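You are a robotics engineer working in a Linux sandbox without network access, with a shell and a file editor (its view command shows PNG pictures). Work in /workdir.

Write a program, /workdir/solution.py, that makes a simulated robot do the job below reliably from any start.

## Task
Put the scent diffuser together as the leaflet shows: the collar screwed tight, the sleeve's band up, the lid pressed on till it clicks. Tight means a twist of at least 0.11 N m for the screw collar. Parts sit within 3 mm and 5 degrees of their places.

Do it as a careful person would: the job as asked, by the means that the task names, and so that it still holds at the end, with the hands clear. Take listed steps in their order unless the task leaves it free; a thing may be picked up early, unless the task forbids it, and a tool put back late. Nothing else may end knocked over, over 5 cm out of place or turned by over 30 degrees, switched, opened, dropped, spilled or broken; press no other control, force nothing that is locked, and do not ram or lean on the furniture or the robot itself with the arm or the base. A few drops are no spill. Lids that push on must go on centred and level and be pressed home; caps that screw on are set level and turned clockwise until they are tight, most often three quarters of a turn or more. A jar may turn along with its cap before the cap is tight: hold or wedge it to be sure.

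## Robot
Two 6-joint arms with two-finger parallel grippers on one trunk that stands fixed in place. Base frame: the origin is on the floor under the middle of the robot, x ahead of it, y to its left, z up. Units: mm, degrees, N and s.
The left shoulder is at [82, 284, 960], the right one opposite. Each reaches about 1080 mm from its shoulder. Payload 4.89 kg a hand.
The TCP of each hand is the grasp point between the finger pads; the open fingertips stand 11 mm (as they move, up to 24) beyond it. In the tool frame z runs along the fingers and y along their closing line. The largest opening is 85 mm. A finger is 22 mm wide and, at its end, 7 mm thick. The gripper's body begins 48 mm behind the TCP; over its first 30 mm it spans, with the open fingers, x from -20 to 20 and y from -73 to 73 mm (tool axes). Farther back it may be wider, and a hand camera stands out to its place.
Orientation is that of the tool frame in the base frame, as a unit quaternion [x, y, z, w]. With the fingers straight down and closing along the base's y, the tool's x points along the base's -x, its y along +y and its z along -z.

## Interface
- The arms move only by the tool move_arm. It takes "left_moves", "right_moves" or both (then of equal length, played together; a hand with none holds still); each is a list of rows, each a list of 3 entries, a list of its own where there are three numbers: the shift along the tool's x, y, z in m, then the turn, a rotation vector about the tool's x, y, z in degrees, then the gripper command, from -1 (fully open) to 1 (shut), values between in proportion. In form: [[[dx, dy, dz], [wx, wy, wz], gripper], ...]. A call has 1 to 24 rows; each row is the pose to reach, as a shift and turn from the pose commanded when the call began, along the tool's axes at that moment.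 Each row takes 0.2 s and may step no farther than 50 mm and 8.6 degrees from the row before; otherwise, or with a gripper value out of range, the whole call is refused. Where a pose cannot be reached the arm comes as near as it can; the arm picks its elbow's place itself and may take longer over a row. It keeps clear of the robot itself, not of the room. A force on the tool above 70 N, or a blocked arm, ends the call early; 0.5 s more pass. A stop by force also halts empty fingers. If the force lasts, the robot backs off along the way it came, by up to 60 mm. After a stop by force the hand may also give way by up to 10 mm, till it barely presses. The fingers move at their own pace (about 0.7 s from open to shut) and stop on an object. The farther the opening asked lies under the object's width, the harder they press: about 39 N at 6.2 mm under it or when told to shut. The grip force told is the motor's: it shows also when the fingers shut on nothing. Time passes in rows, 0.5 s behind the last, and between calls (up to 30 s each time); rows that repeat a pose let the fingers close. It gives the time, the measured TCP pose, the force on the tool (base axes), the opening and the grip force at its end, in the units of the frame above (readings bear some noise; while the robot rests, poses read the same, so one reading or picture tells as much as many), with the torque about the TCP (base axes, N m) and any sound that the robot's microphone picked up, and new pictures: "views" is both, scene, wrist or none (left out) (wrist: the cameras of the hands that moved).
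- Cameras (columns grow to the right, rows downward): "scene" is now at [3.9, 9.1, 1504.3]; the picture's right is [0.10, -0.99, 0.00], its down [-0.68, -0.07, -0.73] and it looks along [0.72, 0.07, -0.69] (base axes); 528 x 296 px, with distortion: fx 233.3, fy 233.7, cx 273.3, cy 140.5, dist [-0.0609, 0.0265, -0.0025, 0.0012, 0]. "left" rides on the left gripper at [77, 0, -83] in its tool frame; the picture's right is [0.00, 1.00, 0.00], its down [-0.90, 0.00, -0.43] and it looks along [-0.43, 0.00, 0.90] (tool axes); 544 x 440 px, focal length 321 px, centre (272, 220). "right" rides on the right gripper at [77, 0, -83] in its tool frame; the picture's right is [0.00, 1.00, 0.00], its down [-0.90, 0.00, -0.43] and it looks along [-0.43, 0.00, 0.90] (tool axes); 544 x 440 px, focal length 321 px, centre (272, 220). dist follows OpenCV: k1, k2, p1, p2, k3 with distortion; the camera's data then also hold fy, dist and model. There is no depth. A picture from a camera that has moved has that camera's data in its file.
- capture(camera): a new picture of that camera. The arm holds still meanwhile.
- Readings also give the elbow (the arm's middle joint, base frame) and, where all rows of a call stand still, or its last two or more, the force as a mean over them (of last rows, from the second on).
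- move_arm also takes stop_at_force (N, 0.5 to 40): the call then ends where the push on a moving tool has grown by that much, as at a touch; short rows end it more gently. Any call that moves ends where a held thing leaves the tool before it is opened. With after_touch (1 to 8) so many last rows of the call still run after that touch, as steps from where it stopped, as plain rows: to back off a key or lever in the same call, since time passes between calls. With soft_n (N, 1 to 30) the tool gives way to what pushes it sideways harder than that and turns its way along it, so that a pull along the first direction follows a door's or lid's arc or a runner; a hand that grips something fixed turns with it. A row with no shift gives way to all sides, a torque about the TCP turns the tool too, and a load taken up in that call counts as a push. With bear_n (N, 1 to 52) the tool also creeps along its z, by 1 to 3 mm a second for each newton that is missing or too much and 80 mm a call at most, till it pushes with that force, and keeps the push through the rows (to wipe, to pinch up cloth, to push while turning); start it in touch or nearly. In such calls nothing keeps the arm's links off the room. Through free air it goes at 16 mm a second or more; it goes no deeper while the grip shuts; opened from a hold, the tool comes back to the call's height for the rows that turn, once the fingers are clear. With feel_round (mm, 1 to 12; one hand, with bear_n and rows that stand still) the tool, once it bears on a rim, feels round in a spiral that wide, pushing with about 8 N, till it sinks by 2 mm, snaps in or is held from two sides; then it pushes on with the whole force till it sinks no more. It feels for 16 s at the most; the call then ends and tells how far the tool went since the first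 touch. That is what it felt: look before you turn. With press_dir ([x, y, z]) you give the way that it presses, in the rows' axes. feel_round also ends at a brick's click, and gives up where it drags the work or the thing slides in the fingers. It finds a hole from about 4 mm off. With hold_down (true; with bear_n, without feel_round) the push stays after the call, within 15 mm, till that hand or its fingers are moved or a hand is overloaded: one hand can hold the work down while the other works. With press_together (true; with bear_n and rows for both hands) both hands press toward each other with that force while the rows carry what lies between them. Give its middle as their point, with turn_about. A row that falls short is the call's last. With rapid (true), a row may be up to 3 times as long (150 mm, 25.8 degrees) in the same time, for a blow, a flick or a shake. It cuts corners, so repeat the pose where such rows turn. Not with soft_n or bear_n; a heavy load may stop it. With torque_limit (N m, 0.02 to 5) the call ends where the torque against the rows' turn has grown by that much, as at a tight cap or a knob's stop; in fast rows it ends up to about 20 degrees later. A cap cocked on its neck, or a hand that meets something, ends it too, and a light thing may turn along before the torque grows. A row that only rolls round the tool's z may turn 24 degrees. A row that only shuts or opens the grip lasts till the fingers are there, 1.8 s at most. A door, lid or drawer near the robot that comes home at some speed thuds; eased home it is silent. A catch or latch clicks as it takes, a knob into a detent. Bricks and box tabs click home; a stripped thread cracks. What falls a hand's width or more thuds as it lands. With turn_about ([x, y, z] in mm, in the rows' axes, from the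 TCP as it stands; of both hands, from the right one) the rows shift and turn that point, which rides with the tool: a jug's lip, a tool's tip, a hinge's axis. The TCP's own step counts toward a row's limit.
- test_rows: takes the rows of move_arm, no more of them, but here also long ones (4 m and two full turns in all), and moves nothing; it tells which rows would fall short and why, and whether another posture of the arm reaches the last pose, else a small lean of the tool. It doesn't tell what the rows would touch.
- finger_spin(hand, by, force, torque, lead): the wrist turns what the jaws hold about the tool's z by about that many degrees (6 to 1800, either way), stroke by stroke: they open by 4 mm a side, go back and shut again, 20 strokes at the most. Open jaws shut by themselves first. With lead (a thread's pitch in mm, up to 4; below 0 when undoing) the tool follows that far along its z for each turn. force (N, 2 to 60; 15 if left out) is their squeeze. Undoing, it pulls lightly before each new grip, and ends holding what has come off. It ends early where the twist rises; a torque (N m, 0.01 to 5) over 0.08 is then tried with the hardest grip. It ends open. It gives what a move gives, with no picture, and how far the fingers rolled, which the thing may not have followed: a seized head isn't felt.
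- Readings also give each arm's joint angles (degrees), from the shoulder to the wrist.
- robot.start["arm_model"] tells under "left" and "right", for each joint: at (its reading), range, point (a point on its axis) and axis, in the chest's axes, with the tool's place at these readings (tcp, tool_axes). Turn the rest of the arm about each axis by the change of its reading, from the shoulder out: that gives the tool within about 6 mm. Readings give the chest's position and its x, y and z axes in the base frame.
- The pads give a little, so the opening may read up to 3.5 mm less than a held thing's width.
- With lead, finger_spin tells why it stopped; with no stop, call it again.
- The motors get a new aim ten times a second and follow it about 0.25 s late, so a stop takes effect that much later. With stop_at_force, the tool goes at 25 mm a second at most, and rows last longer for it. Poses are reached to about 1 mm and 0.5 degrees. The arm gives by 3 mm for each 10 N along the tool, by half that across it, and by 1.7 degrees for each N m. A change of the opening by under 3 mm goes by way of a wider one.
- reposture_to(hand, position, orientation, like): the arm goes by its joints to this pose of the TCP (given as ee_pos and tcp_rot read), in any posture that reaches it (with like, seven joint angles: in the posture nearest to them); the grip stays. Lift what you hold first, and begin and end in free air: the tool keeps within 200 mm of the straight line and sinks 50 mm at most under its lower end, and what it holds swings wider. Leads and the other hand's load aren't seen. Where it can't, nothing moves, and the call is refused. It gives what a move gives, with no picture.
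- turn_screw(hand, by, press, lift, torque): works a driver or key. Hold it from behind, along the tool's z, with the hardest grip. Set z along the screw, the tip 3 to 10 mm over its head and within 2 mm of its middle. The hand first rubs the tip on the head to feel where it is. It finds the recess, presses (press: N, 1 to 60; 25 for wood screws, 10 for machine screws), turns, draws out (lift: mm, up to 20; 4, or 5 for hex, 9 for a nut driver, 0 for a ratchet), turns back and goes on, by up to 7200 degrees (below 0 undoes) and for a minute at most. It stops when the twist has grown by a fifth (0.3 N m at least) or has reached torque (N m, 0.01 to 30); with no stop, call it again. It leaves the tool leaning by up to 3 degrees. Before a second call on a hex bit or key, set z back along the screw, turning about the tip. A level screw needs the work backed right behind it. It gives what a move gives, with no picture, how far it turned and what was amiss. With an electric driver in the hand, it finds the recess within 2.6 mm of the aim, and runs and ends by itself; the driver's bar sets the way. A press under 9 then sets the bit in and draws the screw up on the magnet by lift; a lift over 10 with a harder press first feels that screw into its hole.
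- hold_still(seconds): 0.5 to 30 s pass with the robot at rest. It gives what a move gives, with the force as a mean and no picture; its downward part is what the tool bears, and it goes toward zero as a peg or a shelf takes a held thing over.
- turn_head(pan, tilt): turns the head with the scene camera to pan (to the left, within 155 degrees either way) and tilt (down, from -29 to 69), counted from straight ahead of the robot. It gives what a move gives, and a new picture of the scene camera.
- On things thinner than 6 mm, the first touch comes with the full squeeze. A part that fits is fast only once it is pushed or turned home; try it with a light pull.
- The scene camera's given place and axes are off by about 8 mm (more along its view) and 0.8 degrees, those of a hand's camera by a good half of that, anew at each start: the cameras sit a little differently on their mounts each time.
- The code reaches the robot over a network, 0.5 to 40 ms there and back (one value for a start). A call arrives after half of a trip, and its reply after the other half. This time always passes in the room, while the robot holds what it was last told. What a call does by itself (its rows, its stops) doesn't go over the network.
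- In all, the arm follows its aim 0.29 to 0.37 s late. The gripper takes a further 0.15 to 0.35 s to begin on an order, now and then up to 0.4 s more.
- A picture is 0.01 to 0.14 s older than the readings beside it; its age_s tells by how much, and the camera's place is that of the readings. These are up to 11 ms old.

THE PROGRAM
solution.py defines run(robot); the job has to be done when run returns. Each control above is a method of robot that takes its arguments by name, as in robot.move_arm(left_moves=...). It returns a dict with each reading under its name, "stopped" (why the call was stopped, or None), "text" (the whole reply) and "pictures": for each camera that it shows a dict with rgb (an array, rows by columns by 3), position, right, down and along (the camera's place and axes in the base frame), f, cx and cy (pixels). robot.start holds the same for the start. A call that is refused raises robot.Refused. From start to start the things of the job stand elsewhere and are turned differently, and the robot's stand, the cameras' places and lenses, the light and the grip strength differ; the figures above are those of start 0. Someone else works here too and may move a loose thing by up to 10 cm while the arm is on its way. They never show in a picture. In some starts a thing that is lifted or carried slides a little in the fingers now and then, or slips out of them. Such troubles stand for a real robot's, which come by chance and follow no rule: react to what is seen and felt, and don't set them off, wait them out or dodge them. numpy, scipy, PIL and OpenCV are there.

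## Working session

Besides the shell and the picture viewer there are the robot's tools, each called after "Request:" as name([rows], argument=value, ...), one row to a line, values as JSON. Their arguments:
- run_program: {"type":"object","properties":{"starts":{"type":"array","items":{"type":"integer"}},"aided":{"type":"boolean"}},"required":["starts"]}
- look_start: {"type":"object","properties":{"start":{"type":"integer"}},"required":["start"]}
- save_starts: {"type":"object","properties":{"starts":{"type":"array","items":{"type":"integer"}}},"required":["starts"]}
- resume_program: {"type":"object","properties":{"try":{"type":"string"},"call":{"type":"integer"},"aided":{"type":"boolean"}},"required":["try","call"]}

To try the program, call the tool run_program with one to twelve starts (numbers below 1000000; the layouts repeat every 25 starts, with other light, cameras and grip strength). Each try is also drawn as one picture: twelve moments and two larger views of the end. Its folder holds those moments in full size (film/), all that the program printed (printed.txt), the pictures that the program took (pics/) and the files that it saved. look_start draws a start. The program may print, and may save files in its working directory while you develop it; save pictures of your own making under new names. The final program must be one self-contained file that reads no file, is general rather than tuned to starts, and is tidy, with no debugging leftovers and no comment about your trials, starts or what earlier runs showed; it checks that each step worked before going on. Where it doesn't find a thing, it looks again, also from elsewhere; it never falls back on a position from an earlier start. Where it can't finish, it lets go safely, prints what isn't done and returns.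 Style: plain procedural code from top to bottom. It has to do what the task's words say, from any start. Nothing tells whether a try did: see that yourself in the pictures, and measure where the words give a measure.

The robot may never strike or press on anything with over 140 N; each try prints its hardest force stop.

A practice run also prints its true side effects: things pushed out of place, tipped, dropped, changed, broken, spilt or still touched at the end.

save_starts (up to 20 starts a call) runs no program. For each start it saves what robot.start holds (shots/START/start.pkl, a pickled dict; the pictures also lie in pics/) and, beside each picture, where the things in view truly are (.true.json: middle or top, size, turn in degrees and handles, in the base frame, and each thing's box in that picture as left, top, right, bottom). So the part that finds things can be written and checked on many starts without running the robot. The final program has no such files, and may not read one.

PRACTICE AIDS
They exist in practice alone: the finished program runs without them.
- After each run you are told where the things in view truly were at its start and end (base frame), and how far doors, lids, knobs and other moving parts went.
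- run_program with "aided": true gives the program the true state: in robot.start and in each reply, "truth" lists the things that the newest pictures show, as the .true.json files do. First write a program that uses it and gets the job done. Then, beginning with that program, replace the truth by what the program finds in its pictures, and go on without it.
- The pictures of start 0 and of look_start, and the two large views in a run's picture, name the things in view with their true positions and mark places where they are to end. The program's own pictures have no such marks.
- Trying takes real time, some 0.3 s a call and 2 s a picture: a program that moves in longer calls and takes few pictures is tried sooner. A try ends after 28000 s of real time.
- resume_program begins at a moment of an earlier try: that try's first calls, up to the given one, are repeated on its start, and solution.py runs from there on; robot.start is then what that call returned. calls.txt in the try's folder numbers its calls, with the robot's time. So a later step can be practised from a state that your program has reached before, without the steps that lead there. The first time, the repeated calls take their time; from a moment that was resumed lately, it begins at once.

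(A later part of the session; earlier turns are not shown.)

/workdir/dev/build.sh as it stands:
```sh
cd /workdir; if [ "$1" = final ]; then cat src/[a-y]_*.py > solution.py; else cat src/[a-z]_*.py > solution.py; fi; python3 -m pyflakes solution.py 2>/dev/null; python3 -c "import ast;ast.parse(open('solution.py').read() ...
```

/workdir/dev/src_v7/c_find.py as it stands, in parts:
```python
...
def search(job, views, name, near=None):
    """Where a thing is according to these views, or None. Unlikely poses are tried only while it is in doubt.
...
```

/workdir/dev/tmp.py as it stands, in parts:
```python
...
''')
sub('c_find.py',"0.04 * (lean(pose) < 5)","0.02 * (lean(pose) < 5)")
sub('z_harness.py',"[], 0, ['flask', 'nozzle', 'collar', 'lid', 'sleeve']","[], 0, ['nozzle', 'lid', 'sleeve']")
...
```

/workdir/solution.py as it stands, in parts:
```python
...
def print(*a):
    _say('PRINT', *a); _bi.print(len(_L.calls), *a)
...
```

```bash
cd /workdir && cat src/d_move.py src/e_look.py
```

```text
# ---------------------------------------------------------------- reach and clearance

DOWN = np.diag([-1.0, 1.0, -1.0])
UNKNOWN_HEIGHT = 125  # what is not bare table is taken to stand up to this high
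LANE = 410  # farther to the side than this, where the hands' cameras do not look, the forearm stays high


def hand_axes(heading, tilt):
    """Fingers down and closing level, then tilted toward the heading; the camera is on the side behind."""
    return turn('yz', -tilt, heading) @ DOWN


def posture(hand, poses):
    """For tool poses: how far the arm is stretched, how far its last joint is rolled and where its forearm ends."""
    x, z = poses[..., :3, 0], poses[..., :3, 2]
    root = np.array([60, 420 * SIDE[hand], 960])
    wrist = poses[..., :3, 3] - 242 * z - root
    radius = np.hypot(wrist[..., 0], wrist[..., 1])
    pan = np.arctan2(wrist[..., 1], wrist[..., 0]) + SIDE[hand] * np.arcsin(np.minimum(134 / radius, 1))
    ahead = np.stack([np.cos(pan), np.sin(pan), 0 * pan], -1)
    across = np.cross(UP, ahead)
    link = unit(np.cross(z, across))
    end = wrist - 100 * link
    return SimpleNamespace(stretch=np.hypot((end * ahead).sum(-1), end[..., 2]),
                           roll=np.degrees(np.arctan2((x * np.cross(z, link)).sum(-1), -(x * link).sum(-1))),
                           joints=np.stack([root + end + SIDE[hand] * way * across for way in (0, 64, 127)], -2))


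def hand_balls(gap):
    """The hand as balls in the tool frame: x, y, z, radius. The first twelve are the fingers' pads."""
    half, tip = gap / 2, fingertip(gap)
    pads = [(8, half + 4, tip - 4, 4), (8, half + 5, tip - 15, 5), (7, half + 7, tip - 28, 7)]
    links = [(6, half + 12, tip - 42, 11), (6, half / 2 + 30, -50, 13), (0, 54, -70, 20), (0, 22, -70, 20)]
    paired = [(x * a, y * b, z, r) for x, y, z, r in pads + links for a in (1, -1) for b in (1, -1)]
    return np.array(paired + [(0, 0, -112, 40), (0, 0, -165, 42), (0, 0, -242, 60), (52, 0, -105, 22),
                              (80, 10, -93, 24), (80, -10, -93, 24)], float)


def load_points(job):
    """The outline of what is held, in the tool frame."""
    return outward(job.grasp, outline(job.held, UP)[::3, :3]) if job.held else None


def load_balls(job, hand):
    """The hand as it is now, with what it holds and room for that to slide down or, if it is held lying, to swing."""
    balls = hand_balls(job.reply[hand + '_finger_gap'])
    if not job.held:
        return balls
    points = load_points(job)
    spare = [points + np.multiply(downward(job, hand), RISE[job.held] - 24)]
    if lies(here(job, hand) @ job.grasp):
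        spare += [points @ turn('y', angle) for angle in (-40, 40)]
    return np.vstack([balls, np.insert(np.vstack([points, *spare]), 3, 10, axis=1)])


def clearances(job, points, radii, things):
    """For groups of balls: the room left to the things, the height over the table and the dip into unknown ground."""
    over_table = points[..., 2] - radii - job.table
    room = np.full(over_table.shape, np.inf)
    for name, pose in things.items():
        room = np.minimum(room, distance_to(name, pose, points) - radii)
    dip = np.maximum(UNKNOWN_HEIGHT - over_table, 0) * (room_at(job, points) < radii + 4)
    return room.min(-1), over_table.min(-1), dip.max(-1)


def hand_clearances(job, poses, balls, things):
    points = np.einsum('...ij,kj->...ki', poses[..., :3, :3], balls[:, :3]) + poses[..., None, :3, 3]
    return clearances(job, points, balls[:, 3], things)


def reachable(job, hand, poses):
    """Tells for each tool pose whether the arm gets there with its forearm clear of everything."""
    arm = posture(hand, poses)
    outside = ((abs(arm.joints[..., 1]) > LANE) & (arm.joints[..., 2] < job.table + 420)).any(-1)
    fits = np.array((arm.stretch > 200) & (arm.stretch < 808) & (abs(arm.roll) < 168) & ~outside)
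    low = fits & (arm.joints[..., 0, 2] < job.table + 230)
    if low.any():
        room, height, dip = clearances(job, arm.joints[low], 68, scene(job))
        fits[low] = (room > 0) & (height > 15) & (dip == 0)
    return fits


def effort(job, hand, poses, gap, things, touched=(), back=70):
    """How awkward it is to bring the hand to each pose along its fingers; infinite where it cannot be done."""
    approach = np.stack([shifted(poses, -poses[:, :3, 2] * distance) for distance in np.linspace(0, back, 4)], 1)
    balls = hand_balls(gap)
    pad_room, pad_height, pad_dip = hand_clearances(job, approach, balls[:12], without(things, *touched))
    room, height, dip = hand_clearances(job, approach, balls[12:], things)
    room = np.minimum(np.minimum(pad_room + 3, room), height).min(1)
    arm = posture(hand, poses)
    tilt = np.degrees(np.arccos(np.clip(-poses[:, 2, 2], -1, 1)))
    wrist_y = poses[:, 1, 3] - 242 * poses[:, 1, 2]
    cost = (tilt + abs(arm.roll) / 10 + 2.5 * np.maximum(22 - room, 0)
            + np.maximum(dip, pad_dip).max(1) / 2 + 5 * np.maximum(dip.max(1) - 50, 0)
            + np.maximum(arm.stretch - 780, 0) / 3 + np.maximum(abs(wrist_y) - 280, 0))
    return np.where(reachable(job, hand, approach).all(1) & (room > 5) & (pad_height[:, 0] > 0), cost, np.inf)


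def between(hand, start, end, shares):
    """Poses on the straight way from start to end, turning the way that the wrist's range allows."""
    first, last = (Rotation.from_matrix(pose[:3, :3] @ DOWN).as_euler('ZYX', degrees=True) for pose in (start, end))
    short = wrapped(last - first)
    for change in (short, short - [360 * np.sign(short[0]), 0, 0]):
        probe = line_of_poses(start, end, first, change, np.linspace(0, 1, 20))
        if abs(np.diff(posture(hand, probe).roll)).max() < 180:
            break
    return line_of_poses(start, end, first, change, shares), np.linalg.norm(change)


def line_of_poses(start, end, angles, change, shares):
    poses = start + np.multiply.outer(shares, end - start)
    poses[:, :3, :3] = Rotation.from_euler('ZYX', angles + np.outer(shares, change), degrees=True).as_matrix() @ DOWN
    return poses


def climb(job, hand, pose, level, pull):
    """Two corners that lead up from a pose: straight up as far as the arm reaches, then drawn toward the shoulder."""
    column = shifted([pose] * 12, np.outer(np.linspace(0, max(level - pose[2, 3], 0), 12), UP))
    highest = np.flatnonzero(np.r_[True, reachable(job, hand, column[1:])])[-1]
    return [column[highest], shifted(column[-1], pull * unit(np.r_[SHOULDER[hand] - pose[:2, 3], 0]))]


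def route(job, hand, start, end):
    """The corners of the lowest way from start to end that clears everything."""
    balls, things = load_balls(job, hand), scene(job)
    for pull, rise in product((0, 40, 100, 200), np.r_[-1000, 0:240:8]):
        level = max(start[2, 3], end[2, 3]) + rise
        corners = climb(job, hand, start, level, pull) + climb(job, hand, end, level, pull)[::-1]
        poses = np.vstack([between(hand, corners[k], corners[k + 1], np.linspace(0, 1, count))[0]
                           for k, count in enumerate((8, 40, 8))])
        room, height, dip = hand_clearances(job, poses, balls, things)
        if min(room.min(), height.min()) > 12 and dip.max() < 50 and reachable(job, hand, poses[9:]).all():
            return corners + [end]
    raise Setback('there is no free way for the hand')


# ---------------------------------------------------------------- moving

def play(job, hand, poses, gap=None, **options):
    """One call of move_arm through these poses. It keeps track of the commanded pose and of the grip."""
    job.gap[hand] = job.gap[hand] if gap is None else gap
    steps = [step_of(np.linalg.inv(job.aim[hand]) @ pose) for pose in poses]
    rows = [[(step[:3] / 1000).tolist(), step[3:].tolist(), 1 - 2 * job.gap[hand] / 85] for step in steps]
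    reply = job.reply = job.robot.move_arm(**{hand + '_moves': rows}, **options)
    job.sounds += str(reply.get('heard', ''))
    miss = step_of(np.linalg.inv(poses[-1]) @ tool_pose(reply, hand))
    astray = reply['stopped'] or 'bear_n' in options or np.linalg.norm(miss) > 2.5
    job.aim[hand] = poses[-1] @ nudge(miss if astray else miss / 2)
    if job.held and (reply[hand + '_finger_gap'] < 6 or 'left the tool' in str(reply['stopped'])):
        name, job.held, job.focus = job.held, None, here(job, hand)[:3, 3]
        raise Setback(f'the {name} is no longer between the fingers')
    return reply


def here(job, hand):
    return tool_pose(job.reply, hand)


def glide(job, hand, end, gap=None, pace=42, **options):
    """A straight move through free air that starts and ends softly."""
    start = job.aim[hand]
    _, angle = between(hand, start, end, [1])
    rows = max(np.linalg.norm((end - start)[:3, 3]) / pace, angle / 8)
    calls = int(rows // 19) + 1
    count = int(np.ceil(rows / calls)) + (3 if rows > 0.3 else 0) + 1
    speeds = np.minimum(np.minimum(np.arange(1, count + 1), np.arange(count, 0, -1)), 3)
    for call in range(calls):
        poses, _ = between(hand, start, end, (call + np.cumsum(speeds) / speeds.sum()) / calls)
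        if play(job, hand, poses, gap, **options)['stopped']:
            raise Setback('the arm was stopped on its way: ' + job.reply['stopped'])


def travel(job, hand, end, gap=85):
    """Takes the hand to a pose, over whatever stands between. An empty hand opens to the gap on the way.

    Where it goes low over ground that is not bare table, it goes slowly and stops at a touch."""
    for corner in route(job, hand, here(job, hand), end):
        start = here(job, hand)
        if np.linalg.norm(step_of(np.linalg.inv(start) @ corner)) > 2:
            poses, _ = between(hand, start, corner, np.linspace(0, 1, 30))
            dip = hand_clearances(job, poses, load_balls(job, hand), {})[2]
            care = {'stop_at_force': 6} if (dip[1:] > np.maximum(dip[:-1] - 0.5, 5)).any() else {}
            glide(job, hand, corner, 0 if job.held else gap, pace=20 if job.held else 42, **care)


def align(job, hand, pose):
    """Corrects the hand's place till it is within a fraction of a millimetre, seen from above."""
    for _ in range(4):
        if np.linalg.norm((here(job, hand) - pose)[:2, 3]) > 0.4 or abs((here(job, hand) - pose)[:3, :3]).max() > 0.008:
            glide(job, hand, pose)


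def feel_to(job, hand, end, pace, force=4):
    """A slow straight move that ends at a touch. Tells whether there was one."""
    start = job.aim[hand]
    count = int(np.linalg.norm((end - start)[:3, 3]) / pace) + 1
    poses, _ = between(hand, start, end, np.arange(1, count + 1) / count)
    return any(play(job, hand, poses[first:first + 24], stop_at_force=force)['stopped']
               for first in range(0, count, 24))


def set_fingers(job, hand, gap):
    """Opens or shuts the fingers and gives the opening. After a push, it takes back what the arm had given."""
    push = job.reply[hand + '_force'][2]
    play(job, hand, [job.aim[hand]] * 2, gap)
    if gap and push > 3:
        job.aim[hand] = tool_pose(play(job, hand, [shifted(job.aim[hand], UP * push / 2)]), hand)
    return job.reply[hand + '_finger_gap']


def downward(job, hand):
    """The way down in the tool's axes."""
    return (-job.aim[hand][2, :3]).tolist()


def bear_down(job, hand, force, **options):
    """Pushes down steadily for a moment. Gives how far the hand sank."""
    before = here(job, hand)[2, 3]
    play(job, hand, [job.aim[hand]] * 8, bear_n=force, press_dir=downward(job, hand), **options)
    return before - here(job, hand)[2, 3]


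def snapshot(job, hand):
    view = make_view(play(job, hand, [job.aim[hand]], views='wrist'), hand)
    view.load = load_points(job)
    return view


def park(job, hand):
    travel(job, hand, pose_of([430, 430 * SIDE[hand], job.table + 380], DOWN))


def nearest_hand(point):
    return min(SIDE, key=lambda hand: np.linalg.norm(point[:2] - SHOULDER[hand]))


def use(job, hand):
    """Clears the other arm away so that this one can work."""
    if job.active != hand:
        park(job, OTHER[hand])
    job.active = hand


# ---------------------------------------------------------------- looking

SEARCH_ORDER = ['base', 'sleeve', 'lid', 'block', 'flask', 'collar', 'nozzle']
OVERVIEW = [(-70, 0, 480), (-35, 22, 500), (-10, -12, 480), (15, 22, 500), (50, 0, 480)]  # heading, tilt, distance


def aimed_at(point, heading, tilt, distance):
    """The tool pose from which the hand's camera looks at a point."""
    axes = hand_axes(heading, tilt)
    return pose_of(point - axes @ outward(CAMERA, UP * distance), axes)


def survey(job, hand, spot):
    """Pictures of the table around a spot, from several sides."""
    use(job, hand)
    views = []
    for heading, tilt, distance in OVERVIEW:
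        pose = aimed_at([*spot[:2], job.table], heading * SIDE[hand], tilt, distance)
        pose[:2, 3] = np.clip(pose[:2, 3], [380, -320], [900, 320])
        while not reachable(job, hand, pose) and pose[0, 3] > 380:
            pose = shifted(pose, [-15, 0, 0])
        if reachable(job, hand, pose):
            travel(job, hand, pose)
            views.append(snapshot(job, hand))
    return views


def close_views(job, hand, point, sweep, count):
    """Pictures of a point from nearby, from headings that are spread over the sweep where the arm allows."""
    use(job, hand)
    middle = bearing(point[:2] - SHOULDER[hand])
    choices = np.array(list(product(middle + np.arange(-120, 121, 10), (0, 10, 20, 30, 40), (190, 220, 260, 310))))
    poses = np.array([aimed_at(point, *choice) for choice in choices])
    cost = effort(job, hand, poses, 85, scene(job), back=0) + choices[:, 2] / 5
    room, height, dip = hand_clearances(job, poses, load_balls(job, hand), scene(job))
    cost[(room < 20) | (height < 110) | (dip > 4) | (poses[:, 2, 3] < point[2] + 50)] = np.inf
    if np.isinf(cost).all():
        raise Setback('the camera cannot get near enough')
    direction = np.sign(wrapped(middle - bearing(-here(job, hand)[:, 0]))) or 1
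    views = []
    for heading in middle + direction * np.linspace(-sweep / 2, sweep / 2, count):
        travel(job, hand, poses[np.argmin(cost + abs(choices[:, 0] - heading))])
        views.append(snapshot(job, hand))
    return views


def measure(job, views, name, play):
    """A thing's pose as these views show it near its known place, or None if it is not there."""
    pose = fit_nearby(job, views, name, job.things[name], play)
    return pose if support(job, views, name, pose) > SURE else None


def in_sight(job, views, name):
    return sum(len(visible_edges(job, view, name, job.things[name])[0]) for view in views) > 70


def gone(job, views, name):
    """Tells whether these views look onto a thing's known place and show that it is no longer there."""
    pose = job.things[name]
    points = outward(pose, outline(name, UP)[:, :3])
    views = [view for view in views if sample(clear_of_fingers(job, view), project(job, view, points)).mean() > 0.6]
    return in_sight(job, views, name) and support(job, views, name, fit_nearby(job, views, name, pose, 3)) < 0.42


def take_stock(job, views):
    """Follows the things that have shifted, forgets those that have left and searches for all that are missing."""
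    for name in list(job.things):
        pose = measure(job, views, name, 9)
        if pose is not None:
            job.things[name] = pose
        elif gone(job, views, name):
            del job.things[name]
    for name in SEARCH_ORDER:
        if name not in [*job.things, *job.mounted]:
            pose = search(job, views, name)
            if pose is not None:
                job.things[name] = pose
    job.measured_by = None


def examine(job, name, point):
    """Searches for a fallen part around a point from nearby and from all round. Tells whether it is there."""
    pose = search(job, close_views(job, nearest_hand(point), point, 200, 4), name, point)
    if pose is not None:
        job.things[name] = pose
    return pose is not None


def seek(job, name):
    """Finds a thing and the base, looking again from further places as long as one of them does not show.

    A part that is missing, or was mistaken for something else before, may have fallen onto the base."""
    first, second = job.active, OTHER[job.active]
    left, right = (WORKPLACE + [80, 210 * side] for side in (1, -1))
    for hand, spot in [(first, job.focus), (second, job.focus), (second, WORKPLACE), (second, left), (second, right),
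                       (first, right), (first, left), (first, WORKPLACE - [170, 0])]:
        take_stock(job, survey(job, hand, spot))
        if 'base' not in job.things:
            continue
        unsure = name not in job.things or job.doubted and lies(job.things[name])
        if unsure and hand == first and spot is job.focus:
            examine(job, name, outward(job.things['base'], UP * height_of('base')))
        if name in job.things:
            return
    job.vain_searches += 1
    raise Setback(f'the {name if "base" in job.things else "base"} was not found')


def get_bearings(job):
    """Surveys the table with both hands, finds the things and calibrates both cameras."""
    views = {}
    for hand in SIDE:
        views[hand] = survey(job, hand, WORKPLACE + job.setbacks * np.array([15, 25 * SIDE[hand]]))
        calibrate(job, hand, views[hand])
        job.tint[hand] = table_tint(job, views[hand])
        job.table = table_height(job, views[hand])
    job.things, job.focus = {}, WORKPLACE
    take_stock(job, views['left'] + views['right'])
    map_table(job, views['left'] + views['right'])
    if 'base' not in job.things:
        seek(job, 'base')
    for hand in ('right', 'left'):
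        nearest = min(job.things, key=lambda name: np.linalg.norm(job.things[name][:2, 3] - [60, 420 * SIDE[hand]]))
        point = (2 * middle_of('base', job.things['base']) + middle_of(nearest, job.things[nearest])) / 3
        calibrate_on_parts(job, hand, views[hand] + close_views(job, hand, point, 180, 4))
        job.table = job.level[hand] = job.things['base'][2, 3]


def measure_base(job, hand):
    """Measures the base from nearby with this hand's camera. Gives the pictures, or None if they do not show it."""
    base = job.things['base']
    base[2, 3] = job.level[hand]
    top = max(HOME.get(name, 0) + height_of(name) for name in ['base', *job.mounted])
    views = close_views(job, hand, outward(base, UP * (top / 2 + 10)), 80, 2)
    pose = measure(job, views, 'base', 7.5)
    if pose is None:
        return None
    job.things['base'], job.measured_by = pose, hand
    return views


def inspect(job, hand):
    """Close pictures of the base, which is sought anew if it has left its place."""
    for _ in range(2):
        if 'base' not in job.things:
            seek(job, 'base')
        views = measure_base(job, hand)
        if views:
            return views
        job.focus = job.things.pop('base')[:3, 3]
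    raise Setback('the base cannot be measured')
```

```bash
cd /workdir && sed -n 1,300p src/f_job.py
```

```text
# ---------------------------------------------------------------- planning how to hold a part

def grasp_at(job, name, pose, heading, tilt):
    """The tool pose that holds a part with the fingers as low on it as its seat allows."""
    axes = hand_axes(heading, tilt)
    along = -axes[:, 2] @ pose[:3, 2]
    height = FINGER_FLOOR[name] + 8 * abs(along) + 11 * np.sqrt(max(1 - along ** 2, 0))
    if name in BODY:  # taken from its foot's side, the hold moves toward the foot
        height += min(along, 0) * max(2 * height - height_of(name), 0)
    point = outward(pose, UP * height)
    point[2] = max(point[2], job.table + 2.5 + 8 * abs(axes[2, 2]) + 11 * abs(axes[2, 0]))
    return pose_of(point - axes[:, 2] * (fingertip(WIDTH[name]) - 8), axes)


def grasp_headings(name, pose):
    """The headings from which a part can be taken. The light nozzle turns into line as the fingers close."""
    if lies(pose):
        return bearing(pose[:, 2]) + np.add.outer((0, 180), range(-30, 31, 15) if name == 'nozzle' else 0).ravel()
    return bearing(pose[:, 0]) + np.arange(0, 360, 90 if name == 'flask' else 15)


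def centred(grasp):
    """A part's pose in the tool frame once the fingers have squared it up between them."""
    y, z = np.array([0.0, 1.0, 0.0]), unit(grasp[:3, 2] * [1, 0, 1])
    along = -grasp[:3, 3] @ grasp[:3, 2]
    return pose_of((grasp[:3, 3] + along * (grasp[:3, 2] - z)) * [1, 0, 1], np.c_[np.cross(y, z), y, z])


def ways_to_take(job, name, pose):
    """The ways in which either hand can take hold of a part in this pose, the handiest first.

    Ways that resemble one that has just failed count as less handy."""
    angles = list(product(grasp_headings(name, pose), range(-70, 46, 5)))
    tools = np.array([grasp_at(job, name, pose, *pair) for pair in angles])
    ways = []
    for hand in SIDE:
        costs = effort(job, hand, tools, WIDTH[name] + 20, scene(job, **{name: pose}), [name])
        costs += 100 * abs(tools[:, :3, 1] @ pose[:3, 2]) + 6 * (hand != job.active)
        for missed in job.missed[hand]:
            costs += 25 * (abs(tools - missed)[:, :3] < [0.35, 0.35, 0.35, 15]).all((1, 2))
        ways += [SimpleNamespace(cost=cost, hand=hand, heading=heading, tilt=tilt, tool=tool,
                                 grasp=centred(np.linalg.inv(tool) @ pose))
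                 for cost, (heading, tilt), tool in zip(costs, angles, tools) if np.isfinite(cost)]
    return sorted(ways, key=lambda way: way.cost)


def equivalents(name, poses):
    """All the poses of a part that are as good as these, because they differ by a turn about its axis."""
    turns = [pose_of(rotation=turn('z', angle)) for angle in range(0, 360, 90 if name == 'flask' else 15)]
    return np.array([pose @ one for pose in poses for one in turns])


def entry_height(job, name):
    """How far over its seat a part just clears what is already mounted."""
    return max(HOME.get(other, 0) + height_of(other) for other in ['base', *job.mounted]) - SEAT[name]


def placing_effort(job, hand, name, places, rise, start):
    """How awkward it is to go from the start to each of the tool poses in which a part is set down."""
    cost = np.full(len(places), np.inf)
    fit = (places[:, 2, 2] < -0.15) & (abs(places[:, 2, 1]) < 0.3)
    if fit.any():
        fit[fit] = reachable(job, hand, shifted(places[fit], UP * rise))
    if fit.any():
        swing = abs(posture(hand, places[fit]).roll - posture(hand, start).roll)
        cost[fit] = effort(job, hand, places[fit], WIDTH[name] + 14, without(scene(job), name), ['base', *job.mounted])
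        cost[fit] += swing / 15 + 100 * abs(places[fit, 2, 1])
    return cost


def plan_transfer(job, name, ways, goal, rise):
    """The best of these ways to take a part for setting it down in the goal pose, with its whole cost, or None.

    It has to work also if the part comes to sit a little askew in the fingers."""
    best, goals = None, equivalents(name, [goal])

    def placing(way, skew):
        places = goals @ np.linalg.inv(pose_of(rotation=turn('y', skew)) @ way.grasp)
        return placing_effort(job, way.hand, name, places, rise, way.tool).min()

    for way in ways:
        if best and way.cost > best.cost:
            break
        lift = max((goal - way.tool @ way.grasp)[2, 3], 0) + rise
        cost = way.cost + placing(way, 0)
        if cost < (best.cost if best else np.inf) and reachable(job, way.hand, shifted(way.tool, UP * lift)):
            if np.isfinite(placing(way, -2) + placing(way, 2)):
                best = SimpleNamespace(**{**vars(way), 'cost': cost})
    return best


def plan_mounting(job, name, pose):
    rise = entry_height(job, name) + RISE[name]
    return plan_transfer(job, name, ways_to_take(job, name, pose), seat_of(job, name), rise)


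def room_around(job, name, points):
    """How far the points lie from the edge of the bare table and from all things but this one."""
    others = without(scene(job), name)
    return np.min([room_at(job, points)] + [distance_to(other, pose, points) for other, pose in others.items()], 0)


def roomy_spots(job, name):
    """Spots of the table, well apart from each other, where a part can be set down. The roomiest come first."""
    points = np.insert(GRID[::3, ::3].reshape(-1, 2), 2, job.table + 10, axis=1)
    room = room_around(job, name, points)
    merit = np.minimum(room, 110) - np.hypot(points[:, 0] - 620, points[:, 1]) / 10
    merit[room < height_of(name) / 2 + 25] = -np.inf
    spots = []
    while len(spots) < 6 and np.isfinite(merit).any():
        spots.append(points[merit.argmax()] - UP * 10)
        merit[np.linalg.norm(points - spots[-1], axis=1) < 50] = -np.inf
    return spots


def rests_at(name, spot, tilts=(0, 90)):
    """The poses in which a part can be left at a spot of the table."""
    return [shifted(resting(name, tilt, heading), spot) for tilt in (LEANS[name][1:] if name == 'nozzle' else tilts)
            for heading in range(0, 360 if tilt % 180 else 90 if name == 'flask' else 30, 30)]


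def plan_stopover(job, name, pose, spots, stops=2):
    """For a part that no grasp takes to its seat: the best way to a place of rest from which it gets there, or None.

    Where one stop is not enough or very awkward, it counts on a second one at the same spot."""
    ways, options = ways_to_take(job, name, pose), []
    for further, spot in product(range(stops), spots):
        for rest in rests_at(name, spot, {0, 90, 180 * (lean(pose) > 150)}):
            first = not alike(pose, rest) and plan_transfer(job, name, ways, rest, RISE[name])
            onward = first and (plan_stopover(job, name, rest, [spot], 1) if further
                                else plan_mounting(job, name, rest))
            if onward:
                options.append(SimpleNamespace(cost=first.cost + onward.cost + 60, plan=first, rest=rest))
        if any(option.cost < 430 + 100 * further for option in options):
            break
    return min(options, key=lambda option: option.cost, default=None)


def plan_setting_aside(job, name):
    """For a part that is hemmed in: the loose part next to it, how to take that and where to leave it, or None."""
    points = outward(job.things[name], outline(name, UP)[:, :3])
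    for other in ('sleeve', 'lid', 'collar'):
        pose = without(job.things, name).get(other)
        if pose is not None and distance_to(other, pose, points).min() < 15 + height_of(other) / 2:
            ways = ways_to_take(job, other, pose)
            for rest in (rests_at(other, spot)[0] for spot in roomy_spots(job, other)):
                plan = plan_transfer(job, other, ways, rest, RISE[other])
                if plan and np.linalg.norm(points - rest[:3, 3], axis=1).min() > 100:
                    return other, plan, rest
    return None


# ---------------------------------------------------------------- picking and placing

HOVER = 70  # how far back along its fingers the hand stops for a last look


def confirm(job, views, name):
    """Measures a part anew before it is taken, and checks that the tall things have kept their places."""
    pose = measure(job, views, name, 6)
    if pose is None:
        job.doubted.append((name, job.things[name]))
        raise Setback(f'the {name} is not where it was')
    job.things[name] = pose
    for other in job.things:
        watched = views[-1:] if other == name else views if height_of(other) > 60 else []
        if job.setbacks < 3 and gone(job, watched, other):
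            raise Setback(f'the {other} is not where it was')
    if name in BODY:
        swapped = fit_nearby(job, views, name, flipped(name, pose), 1.5)
        if support(job, views, name, swapped) > support(job, views, name, pose) + 0.02:
            job.doubted.append((name, pose))
            raise Setback(f'the {name} lies the other way round')


def pick_up(job, name, plan):
    """Takes hold of a part after a close look at it."""
    hand, heading, tilt = plan.hand, plan.heading, plan.tilt
    job.focus = middle_of(name, job.things[name])
    job.missed[hand].append(plan.tool)
    views = close_views(job, hand, job.focus, 90, 2)
    confirm(job, views, name)
    grasp = grasp_at(job, name, job.things[name], heading, tilt)
    travel(job, hand, shifted(grasp, -HOVER * grasp[:3, 2]), WIDTH[name] + 20)
    confirm(job, views + [snapshot(job, hand)], name)
    pose = job.things[name]
    if name == 'flask' or lies(pose):
        heading = min(grasp_headings(name, pose), key=lambda other: abs(wrapped(other - heading)))
    grasp = grasp_at(job, name, pose, heading, tilt)
    if feel_to(job, hand, shifted(grasp, -6 * grasp[:3, 2]), 4.5) or feel_to(job, hand, grasp, 2):
        if np.linalg.norm((here(job, hand) - grasp)[:3, 3]) > 3:
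            raise Setback(f'the hand met something on its way to the {name}')
    align(job, hand, grasp)
    if abs(set_fingers(job, hand, 0) - WIDTH[name]) > 3:
        raise Setback(f'the fingers did not close on the {name} as they should')
    job.held, job.grasp = name, centred(np.linalg.inv(here(job, hand)) @ job.things.pop(name))
    job.doubted, job.missed, job.sounds = [], {hand: [] for hand in SIDE}, ''


def follow_slide(job, view):
    """Measures how the part now sits in the fingers. Tells whether it has slid or swung between them."""
    name, axes, old = job.held, view.tool[:3, :3], view.tool @ job.grasp
    wide, near, across = np.arange(-18, 18.1, 1), np.arange(-2, 2.1, 0.5), [-0.8, 0, 0.8]

    def nudged(pose, shifts, sideways):
        return best_nudge(job, [view], name, pose, [shifts, sideways, shifts, [0], [0], [0]], axes)

    def swung(pose):
        return pose[:3, 2] @ old[:3, 2] < 0.9999

    def merit(pose):
        return support(job, [view], name, pose) - 0.04 * swung(pose)

    kept = nudged(old, near[2:-2], near)
    tried = [nudged(shifted(old, -UP * drop), wide, across) for drop in range(4, RISE[name] - 5, 17)]
    if name == 'flask' and merit(kept) < 0.7:
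        swings = [pose_of(UP * 10, turn('y', angle)) @ shifted(job.grasp, -UP * 10) for angle in range(-50, 51, 4)]
        tried += [nudged(view.tool @ grasp, wide, [0]) for grasp in swings]
    new = max((nudged(pose, near, across) for pose in tried), key=merit)
    fitted = refine(job, [view], name, new, [3, 0.5, 3, 0, 2 * swung(new), 0], axes)
    grasp = centred(np.linalg.inv(view.tool) @ fitted)
    slid = merit(new) > merit(kept) + 0.07 and np.linalg.norm(step_of(np.linalg.inv(grasp) @ job.grasp)) > 1.2
    if slid:
        job.grasp = grasp
        view.load = load_points(job)
    return slid


def carry(job, hand, goals, rise):
    """Brings the held part to a little above the handiest of the goals and gives that one."""
    places = equivalents(job.held, goals) @ np.linalg.inv(job.grasp)
    costs = placing_effort(job, hand, job.held, places, rise, here(job, hand))
    if np.isinf(costs).all():
        raise Setback(f'the {job.held} cannot be brought to its place')
    travel(job, hand, shifted(places[costs.argmin()], UP * rise))
    return places[costs.argmin()] @ job.grasp


def target_of(job, name):
    """Where a part is to be set. The nozzle and the collar follow the flask's neck."""
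    seat = seat_of(job, name)
    if name in ('nozzle', 'collar'):
        seat[:2, 3] = outward(scene(job)['flask'], UP * height_of('flask'))[:2]
    return seat


def lower(job, hand, name, goal):
    """One go at lowering the held part into its seat from above it. Tells whether it got there."""
    place = goal @ np.linalg.inv(job.grasp)
    mouth = shifted(place, UP * (MOUTH[name] + 4))

    def short():
        return 0 if clicked(job) else (here(job, hand) - place)[2, 3]

    align(job, hand, shifted(place, UP * short()))
    touched = feel_to(job, hand, mouth, 3.5)
    if not clicked(job) and follow_slide(job, snapshot(job, hand)):
        return False
    if not touched:
        align(job, hand, mouth)
        if MOUTH[name] < 25 or not feel_to(job, hand, shifted(place, UP * 8), 2.5):
            feel_to(job, hand, shifted(place, UP * -6), 1.3)
    sinking = True
    while sinking and short() > 2:
        sinking = bear_down(job, hand, 7) > 1.5
    if short() > 3.5:
        bear_down(job, hand, 7, feel_round=3)
    return abs(short()) < 3.5


def base_shifted(job, view):
    """Tells whether a view past the held part shows that the base is off its known place."""
    base = measure(job, [view], 'base', 3)
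    if base is None:
        return in_sight(job, [view], 'base')
    return np.linalg.norm((base - job.things['base'])[:2, 3]) > 1.5


def insert(job, hand, name):
    """Carries the held part to its seat and sets it in, beginning again from above where that fails."""
    failures, remeasured = 0, False
    for _ in range(9):
        goal = carry(job, hand, [target_of(job, name)], entry_height(job, name) + RISE[name])
        view = snapshot(job, hand)
        if abs(view.gap - WIDTH[name]) > 3:
            raise Setback(f'the {name} has slipped and hangs askew')
        if follow_slide(job, view):
            continue
        if not remeasured and base_shifted(job, view):
            remeasured = True
            if not measure_base(job, hand) and gone(job, [view], 'base'):
                raise Setback('the base is not where it was')
            continue
        if lower(job, hand, name, goal):
            return
        failures, remeasured = failures + 1, False
        if failures == 3:
            break
```

```bash
cd /workdir && sed -n 301,580p src/f_job.py
```

```text
    raise Setback(f'the {name} does not go in')


def let_go(job, hand):
    """Opens the fingers and draws the hand back along them."""
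    if job.held:
        job.things[job.held] = here(job, hand) @ job.grasp
    job.held = None
    set_fingers(job, hand, min(job.reply[hand + '_finger_gap'] + 14, 85))
    glide(job, hand, shifted(job.aim[hand], -HOVER * job.aim[hand][:3, 2]), pace=20)


def set_down(job, hand, goals):
    """Leaves the held part at rest in one of these poses."""
    goal = carry(job, hand, goals, RISE[job.held] + (MOUTH['nozzle'] if job.held == 'nozzle' else 0))
    follow_slide(job, snapshot(job, hand))
    place = goal @ np.linalg.inv(job.grasp)
    align(job, hand, shifted(place, UP * (here(job, hand) - place)[2, 3]))
    if not feel_to(job, hand, shifted(place, UP * 6), 3):
        feel_to(job, hand, shifted(place, UP * -12), 1.3, force=3)
    let_go(job, hand)


def touch_top(job, hand, name):
    """Sets the shut fingertips down on top of a part, over its widest piece."""
    pose = scene(job)[name]
    widest = UP * np.mean(max(SHAPES[name], key=lambda piece: piece[1])[2:4])
    top = np.r_[outward(pose, widest)[:2], outward(pose, outline(name, UP)[:, :3])[:, 2].max()]
    choices = [(hand_axes(heading, tilt), [11 * np.sign(tilt), 0, fingertip(0)])
               for heading, tilt in product(range(-180, 180, 15), range(0, 46, 5))]
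    poses = np.array([pose_of(top - axes @ tip, axes) for axes, tip in choices])
    costs = effort(job, hand, poses, 0, scene(job), [name], back=30)
    costs[~reachable(job, hand, shifted(poses, UP * 20))] = np.inf
    if np.isinf(costs).all():
        raise Setback(f'the hand cannot get at the {name}')
    above = shifted(poses[costs.argmin()], UP * 20)
    travel(job, hand, above, 0)
    set_fingers(job, hand, 0)
    align(job, hand, above)
    if not feel_to(job, hand, shifted(above, UP * -30), 1.5, force=3):
        raise Setback(f'the fingers did not meet the {name}')


def drag_clear(job, name):
    """Draws a part that the fingers cannot get round to a handier place, with the fingertips on top of it."""
    pose = job.things[name]
    hand = nearest_hand(pose[:3, 3])
    points = outward(pose, outline(name, UP)[:, :3])
    rolls = lies(pose) and name != 'flask'
    angles = bearing(pose[:, 2]) + np.arange(0, 360, 180 if rolls else 15)
    best_merit, path = -np.inf, None
    for angle in angles:
        shifts = np.outer(np.arange(0, 89, 4), turn('z', angle)[:, 0])
        room = room_around(job, name, points + shifts[:, None]).min(1)
        far = np.linalg.norm((middle_of(name, pose) + shifts)[:, :2] - SHOULDER[hand], axis=1)
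        merit = np.minimum(room, 35) + 3 * np.minimum.accumulate(room) - np.maximum(far - 850, 0) / 2
        if merit[5:].max() > best_merit:
            best_merit, path = merit[5:].max(), shifts[:6 + merit[5:].argmax()]
    use(job, hand)
    touch_top(job, hand, name)
    play(job, hand, [shifted(job.aim[hand], shift) for shift in [path[0], *path]], bear_n=4,
         press_dir=downward(job, hand))
    glide(job, hand, shifted(job.aim[hand], UP * 40), pace=10)
    job.focus = job.things.pop(name)[:3, 3]


def sits(job, name, pose, heights=SEAT):
    """Tells whether a part in this pose is centred and level on the base, and at least as deep as the heights say."""
    miss = middle_of(name, pose) - middle_of(name, seat_of(job, name, heights))
    return np.hypot(*miss[:2]) < 3 and HOME[name] - heights[name] - 3 < miss[2] < 3 and lean(pose) < 5


def check_seat(job, hand, name, heights=SEAT):
    """Looks whether a part sits as it should and notes it as mounted if so."""
    views = inspect(job, hand)
    near = np.arange(-3, 3.1, 1)
    pose = best_nudge(job, views, name, seat_of(job, name), [near, near, np.arange(-8, 9, 1), [0], [0], [0]])
    pose = refine(job, views, name, pose, [2, 2, 2, 1, 1, 2])
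    if support(job, views, name, pose) < SURE_ON_SEAT[name] or not sits(job, name, pose, heights):
        job.doubted.append((name, seat_of(job, name)))
        raise Setback(f'the {name} does not sit as it should')
    job.things.pop(name, None)
    job.mounted[name] = np.linalg.inv(job.things['base']) @ pose


def make_ready(job, name):
    """Finds a part and, if no grasp takes it from there to its seat, shifts it or its neighbour. Gives the grasp.

    It gives None for a part that has fallen into its seat."""
    for _ in range(6):
        if name not in job.things or 'base' not in job.things:
            seek(job, name)
        pose = job.things[name]
        if lean(pose) > 8 and not examine(job, name, middle_of(name, pose)):
            job.doubted.append((name, pose))
            raise Setback(f'the {name} is not where it was')
        pose = job.things[name]
        if sits(job, name, pose):
            return None
        plan = plan_mounting(job, name, pose)
        if plan:
            return plan
        stopover = plan_stopover(job, name, pose, roomy_spots(job, name))
        move = (name, stopover.plan, stopover.rest) if stopover else plan_setting_aside(job, name)
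        if move:
            moved, plan, rest = move
            pick_up(job, moved, plan)
            set_down(job, plan.hand, [rest])
        else:
            drag_clear(job, name)
    raise Setback(f'no hand can bring the {name} to its place')


def mount(job, name):
    """Takes a part from wherever it is and sets it on its seat."""
    plan = make_ready(job, name)
    if plan:
        if job.measured_by != plan.hand:
            inspect(job, plan.hand)
        pick_up(job, name, plan)
        insert(job, plan.hand, name)
        if name == 'lid':
            press_till_click(job, plan.hand, (12, 17, 22))
        let_go(job, plan.hand)
    check_seat(job, job.active, name)


# ---------------------------------------------------------------- screwing and pressing

TIGHT = 0.11  # N m


def plan_strokes(job, collar):
    """The hand, tilt, first heading and sweep that turn the collar best."""
    headings = np.arange(360, -360, -10)
    best = None
    for hand, tilt in product(SIDE, range(0, 41, 4)):
        poses = np.array([grasp_at(job, 'collar', collar, heading, tilt) for heading in headings])
        free = np.isfinite(effort(job, hand, poses, 42, scene(job), job.mounted, back=45))
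        for first in np.flatnonzero(free[:36]):
            sweep = 10 * (np.argmin(np.r_[free[first:first + 19], False]) - 1)
            roll = abs(posture(hand, poses[first + sweep // 20]).roll)
            cost = 2 * tilt - sweep / 4 + roll / 20 + 5 * (hand != job.active)
            if sweep >= 40 and (best is None or cost < best[0]):
                best = cost, hand, tilt, headings[first], sweep
    if best is None:
        raise Setback('no hand can turn the collar')
    return best[1:]


def turn_collar(job, hand, collar, sweep, rate, twist):
    """Turns the collar clockwise, pressing down so that the base stays put. Tells whether it stood the twist."""
    poses = [spun('collar', collar, -angle) @ np.linalg.inv(collar) @ job.aim[hand]
             for angle in np.linspace(0, sweep, int(np.ceil(sweep / rate)) + 1)[1:]]
    reply = play(job, hand, poses, bear_n=8, press_dir=downward(job, hand), torque_limit=twist)
    return 'torque' in str(reply['stopped'])


def tighten(job):
    """Screws the collar down stroke by stroke till it is tight."""
    if job.measured_by is None:
        check_seat(job, job.active, 'collar')
    hand, tilt, heading, sweep = plan_strokes(job, scene(job)['collar'])
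    if job.measured_by != hand:
        check_seat(job, hand, 'collar')
    collar = pose_of(scene(job)['collar'][:3, 3])
    grasp = grasp_at(job, 'collar', collar, heading, tilt)
    travel(job, hand, shifted(grasp, -45 * grasp[:3, 2]), 42)
    if feel_to(job, hand, grasp, 4):
        raise Setback('the hand met something on its way to the collar')
    snug, firm = False, TIGHT + 0.09
    for _ in range(1800 // sweep):
        align(job, hand, grasp)
        if abs(set_fingers(job, hand, 0) - WIDTH['collar']) > 3:
            raise Setback('the fingers did not close on the collar as they should')
        if not snug:
            snug = turn_collar(job, hand, collar, sweep, 8, TIGHT)
        elif turn_collar(job, hand, collar, min(sweep, 46), 2, firm):
            break
        else:
            snug, firm = False, max(firm - 0.02, TIGHT + 0.03)
        lowest = grasp_at(job, 'collar', seat_of(job, 'collar', HOME), heading, tilt)[2, 3]
        grasp[2, 3] = max(here(job, hand)[2, 3], lowest)
        set_fingers(job, hand, 42)
        glide(job, hand, grasp)
    else:
        raise Setback('the collar does not get tight')
    let_go(job, hand)
    check_seat(job, hand, 'collar', HOME)


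def clicked(job):
    """Tells whether the lid has been heard to snap in, and not to pop out again."""
    return job.sounds.rfind('snap') > job.sounds.rfind('pop')


def press_till_click(job, hand, forces):
    for force in forces:
        if not clicked(job):
            bear_down(job, hand, force)


def press_lid(job):
    """Unless the lid has clicked already, presses on its knob with the shut fingertips till it does."""
    if clicked(job):
        return
    hand = job.active
    if job.measured_by != hand:
        check_seat(job, hand, 'lid')
    touch_top(job, hand, 'lid')
    press_till_click(job, hand, (24, 32, 42))
    glide(job, hand, shifted(job.aim[hand], UP * 40), pace=15)
    if not clicked(job):
        raise Setback('the lid has not clicked')
    check_seat(job, hand, 'lid', HOME)


# ---------------------------------------------------------------- the job

def free_hand(job):
    """Gets the working hand empty and clear. What it holds is first set down."""
    hand, name = job.active, job.held
    if name and not clicked(job):
        rests = [rest for spot in roomy_spots(job, name) for rest in rests_at(name, spot)]
        if name == 'nozzle' and 'block' in job.things:
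            rests.append(shifted(job.things['block'], UP * NOZZLE_IN_BLOCK))
        if succeeds(job, set_down, hand, rests):
            return
    if job.held:
        feel_to(job, hand, shifted(job.aim[hand], UP * (job.table - here(job, hand)[2, 3])), 3)
    let_go(job, hand)


def succeeds(job, step, *arguments):
    try:
        step(job, *arguments)
    except (Setback, job.robot.Refused) as setback:
        print('Setback:', setback)
        return False
    return True


def persevere(job, step, *parts):
    """Tries a step till it works. After a setback the hand is freed and the part and the base are looked at anew."""
    for job.setbacks in range(10):
        if succeeds(job, step, *parts):
            return True
        succeeds(job, free_hand)
        if job.vain_searches == 2:
            break
        job.measured_by = None
        for name in parts:
            job.things.pop(name, None)
    return False


def run(robot):
    aim = {hand: tool_pose(robot.start, hand) for hand in SIDE}
    job = SimpleNamespace(
        robot=robot, reply=robot.start, aim=aim, gap={hand: 85 for hand in SIDE}, active=None, sounds='', setbacks=0,
        mount={hand: np.eye(4) for hand in SIDE}, mount_weight={}, tint={}, level={}, measured_by=None,
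        table=np.mean([pose[2, 3] for pose in aim.values()]) - 300, room=np.zeros((CELLS, CELLS)),
        things={}, mounted={}, doubted=[], missed={hand: [] for hand in SIDE}, vain_searches=0, held=None, grasp=None)
    steps = [('find the parts', get_bearings), ('set the flask in', mount, 'flask'),
             ('set the nozzle in', mount, 'nozzle'), ('set the collar on', mount, 'collar'),
             ('screw the collar tight', tighten), ('set the sleeve on', mount, 'sleeve'),
             ('set the lid on', mount, 'lid'), ('press the lid home', press_lid)]
    while steps and persevere(job, *steps[0][1:]):
        steps.pop(0)
    succeeds(job, park, job.active)
    print('Not done: ' + ', '.join(step[0] for step in steps) if steps else 'The diffuser is put together.')
```

```bash
cd /workdir && sh dev/build.sh final && python3 - <<'E'
import ast,re,collections
s=open('solution.py').read()
t=ast.parse(s)
defs=[n.name for n in t.body if isinstance(n,(ast.FunctionDef,ast.ClassDef))]
for n in t.body:
    if isinstance(n,ast.Assign):
        for x in n.targets:
            defs+= [y.id for y in ast.walk(x) if isinstance(y,ast.Name)]
    if isinstance(n,(ast.Import,ast.ImportFrom)):
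        defs+=[(a.asname or a.name) for a in n.names]
use=collections.Counter(n.id for n in ast.walk(t) if isinstance(n,ast.Name) and isinstance(n.ctx,ast.Load))
print('unused',[d for d in defs if not use[d]])
print('dups',[d for d,c in collections.Counter(defs).items() if c>1])
import builtins
for f in t.body:
    if isinstance(f,ast.FunctionDef):
        st={n.id for n in ast.walk(f) if isinstance(n,ast.Name) and isinstance(n.ctx,ast.Store)}
        for g in ast.walk(f):
            if isinstance(g,(ast.FunctionDef,ast.Lambda)):
                st|={a.arg for a in g.args.args+g.args.kwonlyargs}
                if g.args.vararg: st.add(g.args.vararg.arg)
                if g.args.kwarg: st.add(g.args.kwarg.arg)
                if isinstance(g,ast.FunctionDef) and g is not f: st.add(g.name)
            if isinstance(g,ast.ExceptHandler) and g.name: st.add(g.name)
        ld={n.id for n in ast.walk(f) if isinstance(n,ast.Name) and isinstance(n.ctx,ast.Load)}
        un=[x for x in st-ld if x!='_']
        if un: print(f.name,'unused locals',un)
        miss=[x for x in ld-st if x not in defs and not hasattr(builtins,x)]
        if miss: print(f.name,'undefined',miss)
        sh=[x for x in st if x in defs]
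        if sh: print(f.name,'shadows',sh)
print(re.findall(r'.*(?:open\(|truth|pickle|print\().*',s))
E
python3 -c "import solution; print('ok')"; awk 'length>120' solution.py | wc -l; cp solution.py dev/final_v7.py
```

```text
1695 solution.py
unused ['run']
dups []
edge_offsets shadows ['between', 'here']
ray_miss shadows ['mount']
table_tint shadows ['alike']
fit_nearby shadows ['play']
measure shadows ['play']
["        print('Setback:', setback)", "    print('Not done: ' + ', '.join(step[0] for step in steps) if steps else 'The diffuser is put together.')"]
ok
0
```

```bash
cd /workdir && python3 - <<'E'
import sys,re,ast
def rename(file,func,pairs):
    p='src/'+file; s=open(p).read()
    m=re.search(r'^def %s\(.*?(?=^\S|\Z)'%func,s,re.S|re.M) 
    start=s.index('def %s('%func)
    nxt=re.search(r'\n\n\n',s[start:]); end=start+nxt.start() if nxt else len(s)
    body=s[start:end]
    for a,b in pairs:
        body=re.sub(r'(?<![\w.])%s\b'%a,b,body)
    open(p,'w').write(s[:start]+body+s[end:])
    print(body,'\n')
rename('b_vision.py','edge_offsets',[('here','centre'),('between','fraction')])
rename('b_vision.py','ray_miss',[('mount','offset')])
rename('c_find.py','table_tint',[('alike','similar')])
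rename('c_find.py','fit_nearby',[('play','leeway')])
rename('e_look.py','measure',[('play','leeway')])
E
sh dev/build.sh final; awk 'length>120' solution.py; python3 -c "import solution; print('ok')"
```

```text
def edge_offsets(job, view, points, normals, reach):
    """How far along its normal the picture's edge lies from each point, and how much that counts."""
    steps = np.arange(-reach - 1, reach + 1.01, 0.5)
    profile = sample(view.tone, project(job, view, points)[:, None] + normals[:, None] * steps[:, None])
    slope = np.sqrt(((profile[:, 2:] - profile[:, :-2]) ** 2).mean(2))
    before, centre, after = slope[:, :-2], slope[:, 1:-1], slope[:, 2:]
    peaks = centre * (centre > before) * (centre >= after) * np.exp(-(steps[2:-2] / reach) ** 2)
    best = np.arange(len(points)), peaks.argmax(1)
    fraction = 0.25 * (before - after)[best] / np.minimum((before + after - 2 * centre)[best], -1e-6)
    weight = (peaks[best] > 0) * centre[best] ** 2 / (centre[best] ** 2 + 0.06 ** 2)
    return steps[2:-2][best[1]] + np.clip(fraction, -0.5, 0.5), weight 

def ray_miss(offset, a, b, pixels_a, pixels_b):
    """By how many pixels the rays to a spot in two views miss each other."""
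    first, second = a.tool @ CAMERA @ offset, b.tool @ CAMERA @ offset
    baseline = unit((second - first)[:3, 3])
    ray_a, ray_b = rays(a, first, pixels_a), rays(b, second, pixels_b)
    across_a, across_b = np.cross(baseline, ray_a), np.cross(baseline, ray_b)
    return a.f * (across_a * ray_b).sum(-1) / np.sqrt((across_a ** 2).sum(-1) + (across_b ** 2).sum(-1)) 

def table_tint(job, views):
    """The table's colour for each cell of the grid: the commonest warm one nearby, followed as the light changes."""
    laid = np.array([from_above(job, view, tints(view) * clear_of_fingers(job, view)[..., None], job.table)
                     for view in views])
    lit = laid[..., 3] > 3.6
    cells, weights = laid[lit], (lit * np.exp(-(np.linalg.norm(GRID - WORKPLACE, axis=2) / 170) ** 2))[lit]
    red, blue = cells[:, 0], cells[:, 1]
    weights *= red + blue > np.percentile(red + blue, 25) + 0.08
    counts, reds, blues = np.histogram2d(red, blue, 80, [(-0.3, 0.5)] * 2, weights=weights)
    i, j = np.unravel_index(cv2.GaussianBlur(counts, (0, 0), 2).argmax(), counts.shape)
    tint = np.median(cells[np.hypot(red - reds[i], blue - blues[j]) < 0.05], 0)
    for _ in range(8):
        similar = (abs(laid - tint) < [0.03, 0.04, 0.04, 0.35]).all(3, keepdims=True).astype(np.float32)
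        total, count = (cv2.GaussianBlur(image.sum(0), (0, 0), 50 / CELL) for image in (laid * similar, similar))
        tint = (total + 0.01 * tint) / (count[..., None] + 0.01)
    return tint 

def fit_nearby(job, views, name, pose, leeway):
    """The pose within this leeway of a thing at rest that fits the pictures best."""
    shifts = np.arange(-leeway, leeway + 0.1, 1.5)
    lying = lies(pose)
    square = any(form == 'square' for form, *_ in SHAPES[name])
    angles = (-8, 0, 8) if lying else range(-45, 45, 9) if square and leeway > 6 else [0]
    tried = [best_nudge(job, views, name, spun(name, pose, angle), [shifts, shifts, [0], [0], [0], [0]])
             for angle in angles]
    pose = max(tried, key=lambda one: support(job, views, name, one))
    return refine(job, views, name, pose, [5, 5, 0 if name == 'base' else 2, 3 * lying, 3 * lying, 10]) 

def measure(job, views, name, leeway):
    """A thing's pose as these views show it near its known place, or None if it is not there."""
    pose = fit_nearby(job, views, name, job.things[name], leeway)
    return pose if support(job, views, name, pose) > SURE else None 

1695 solution.py
ok
```

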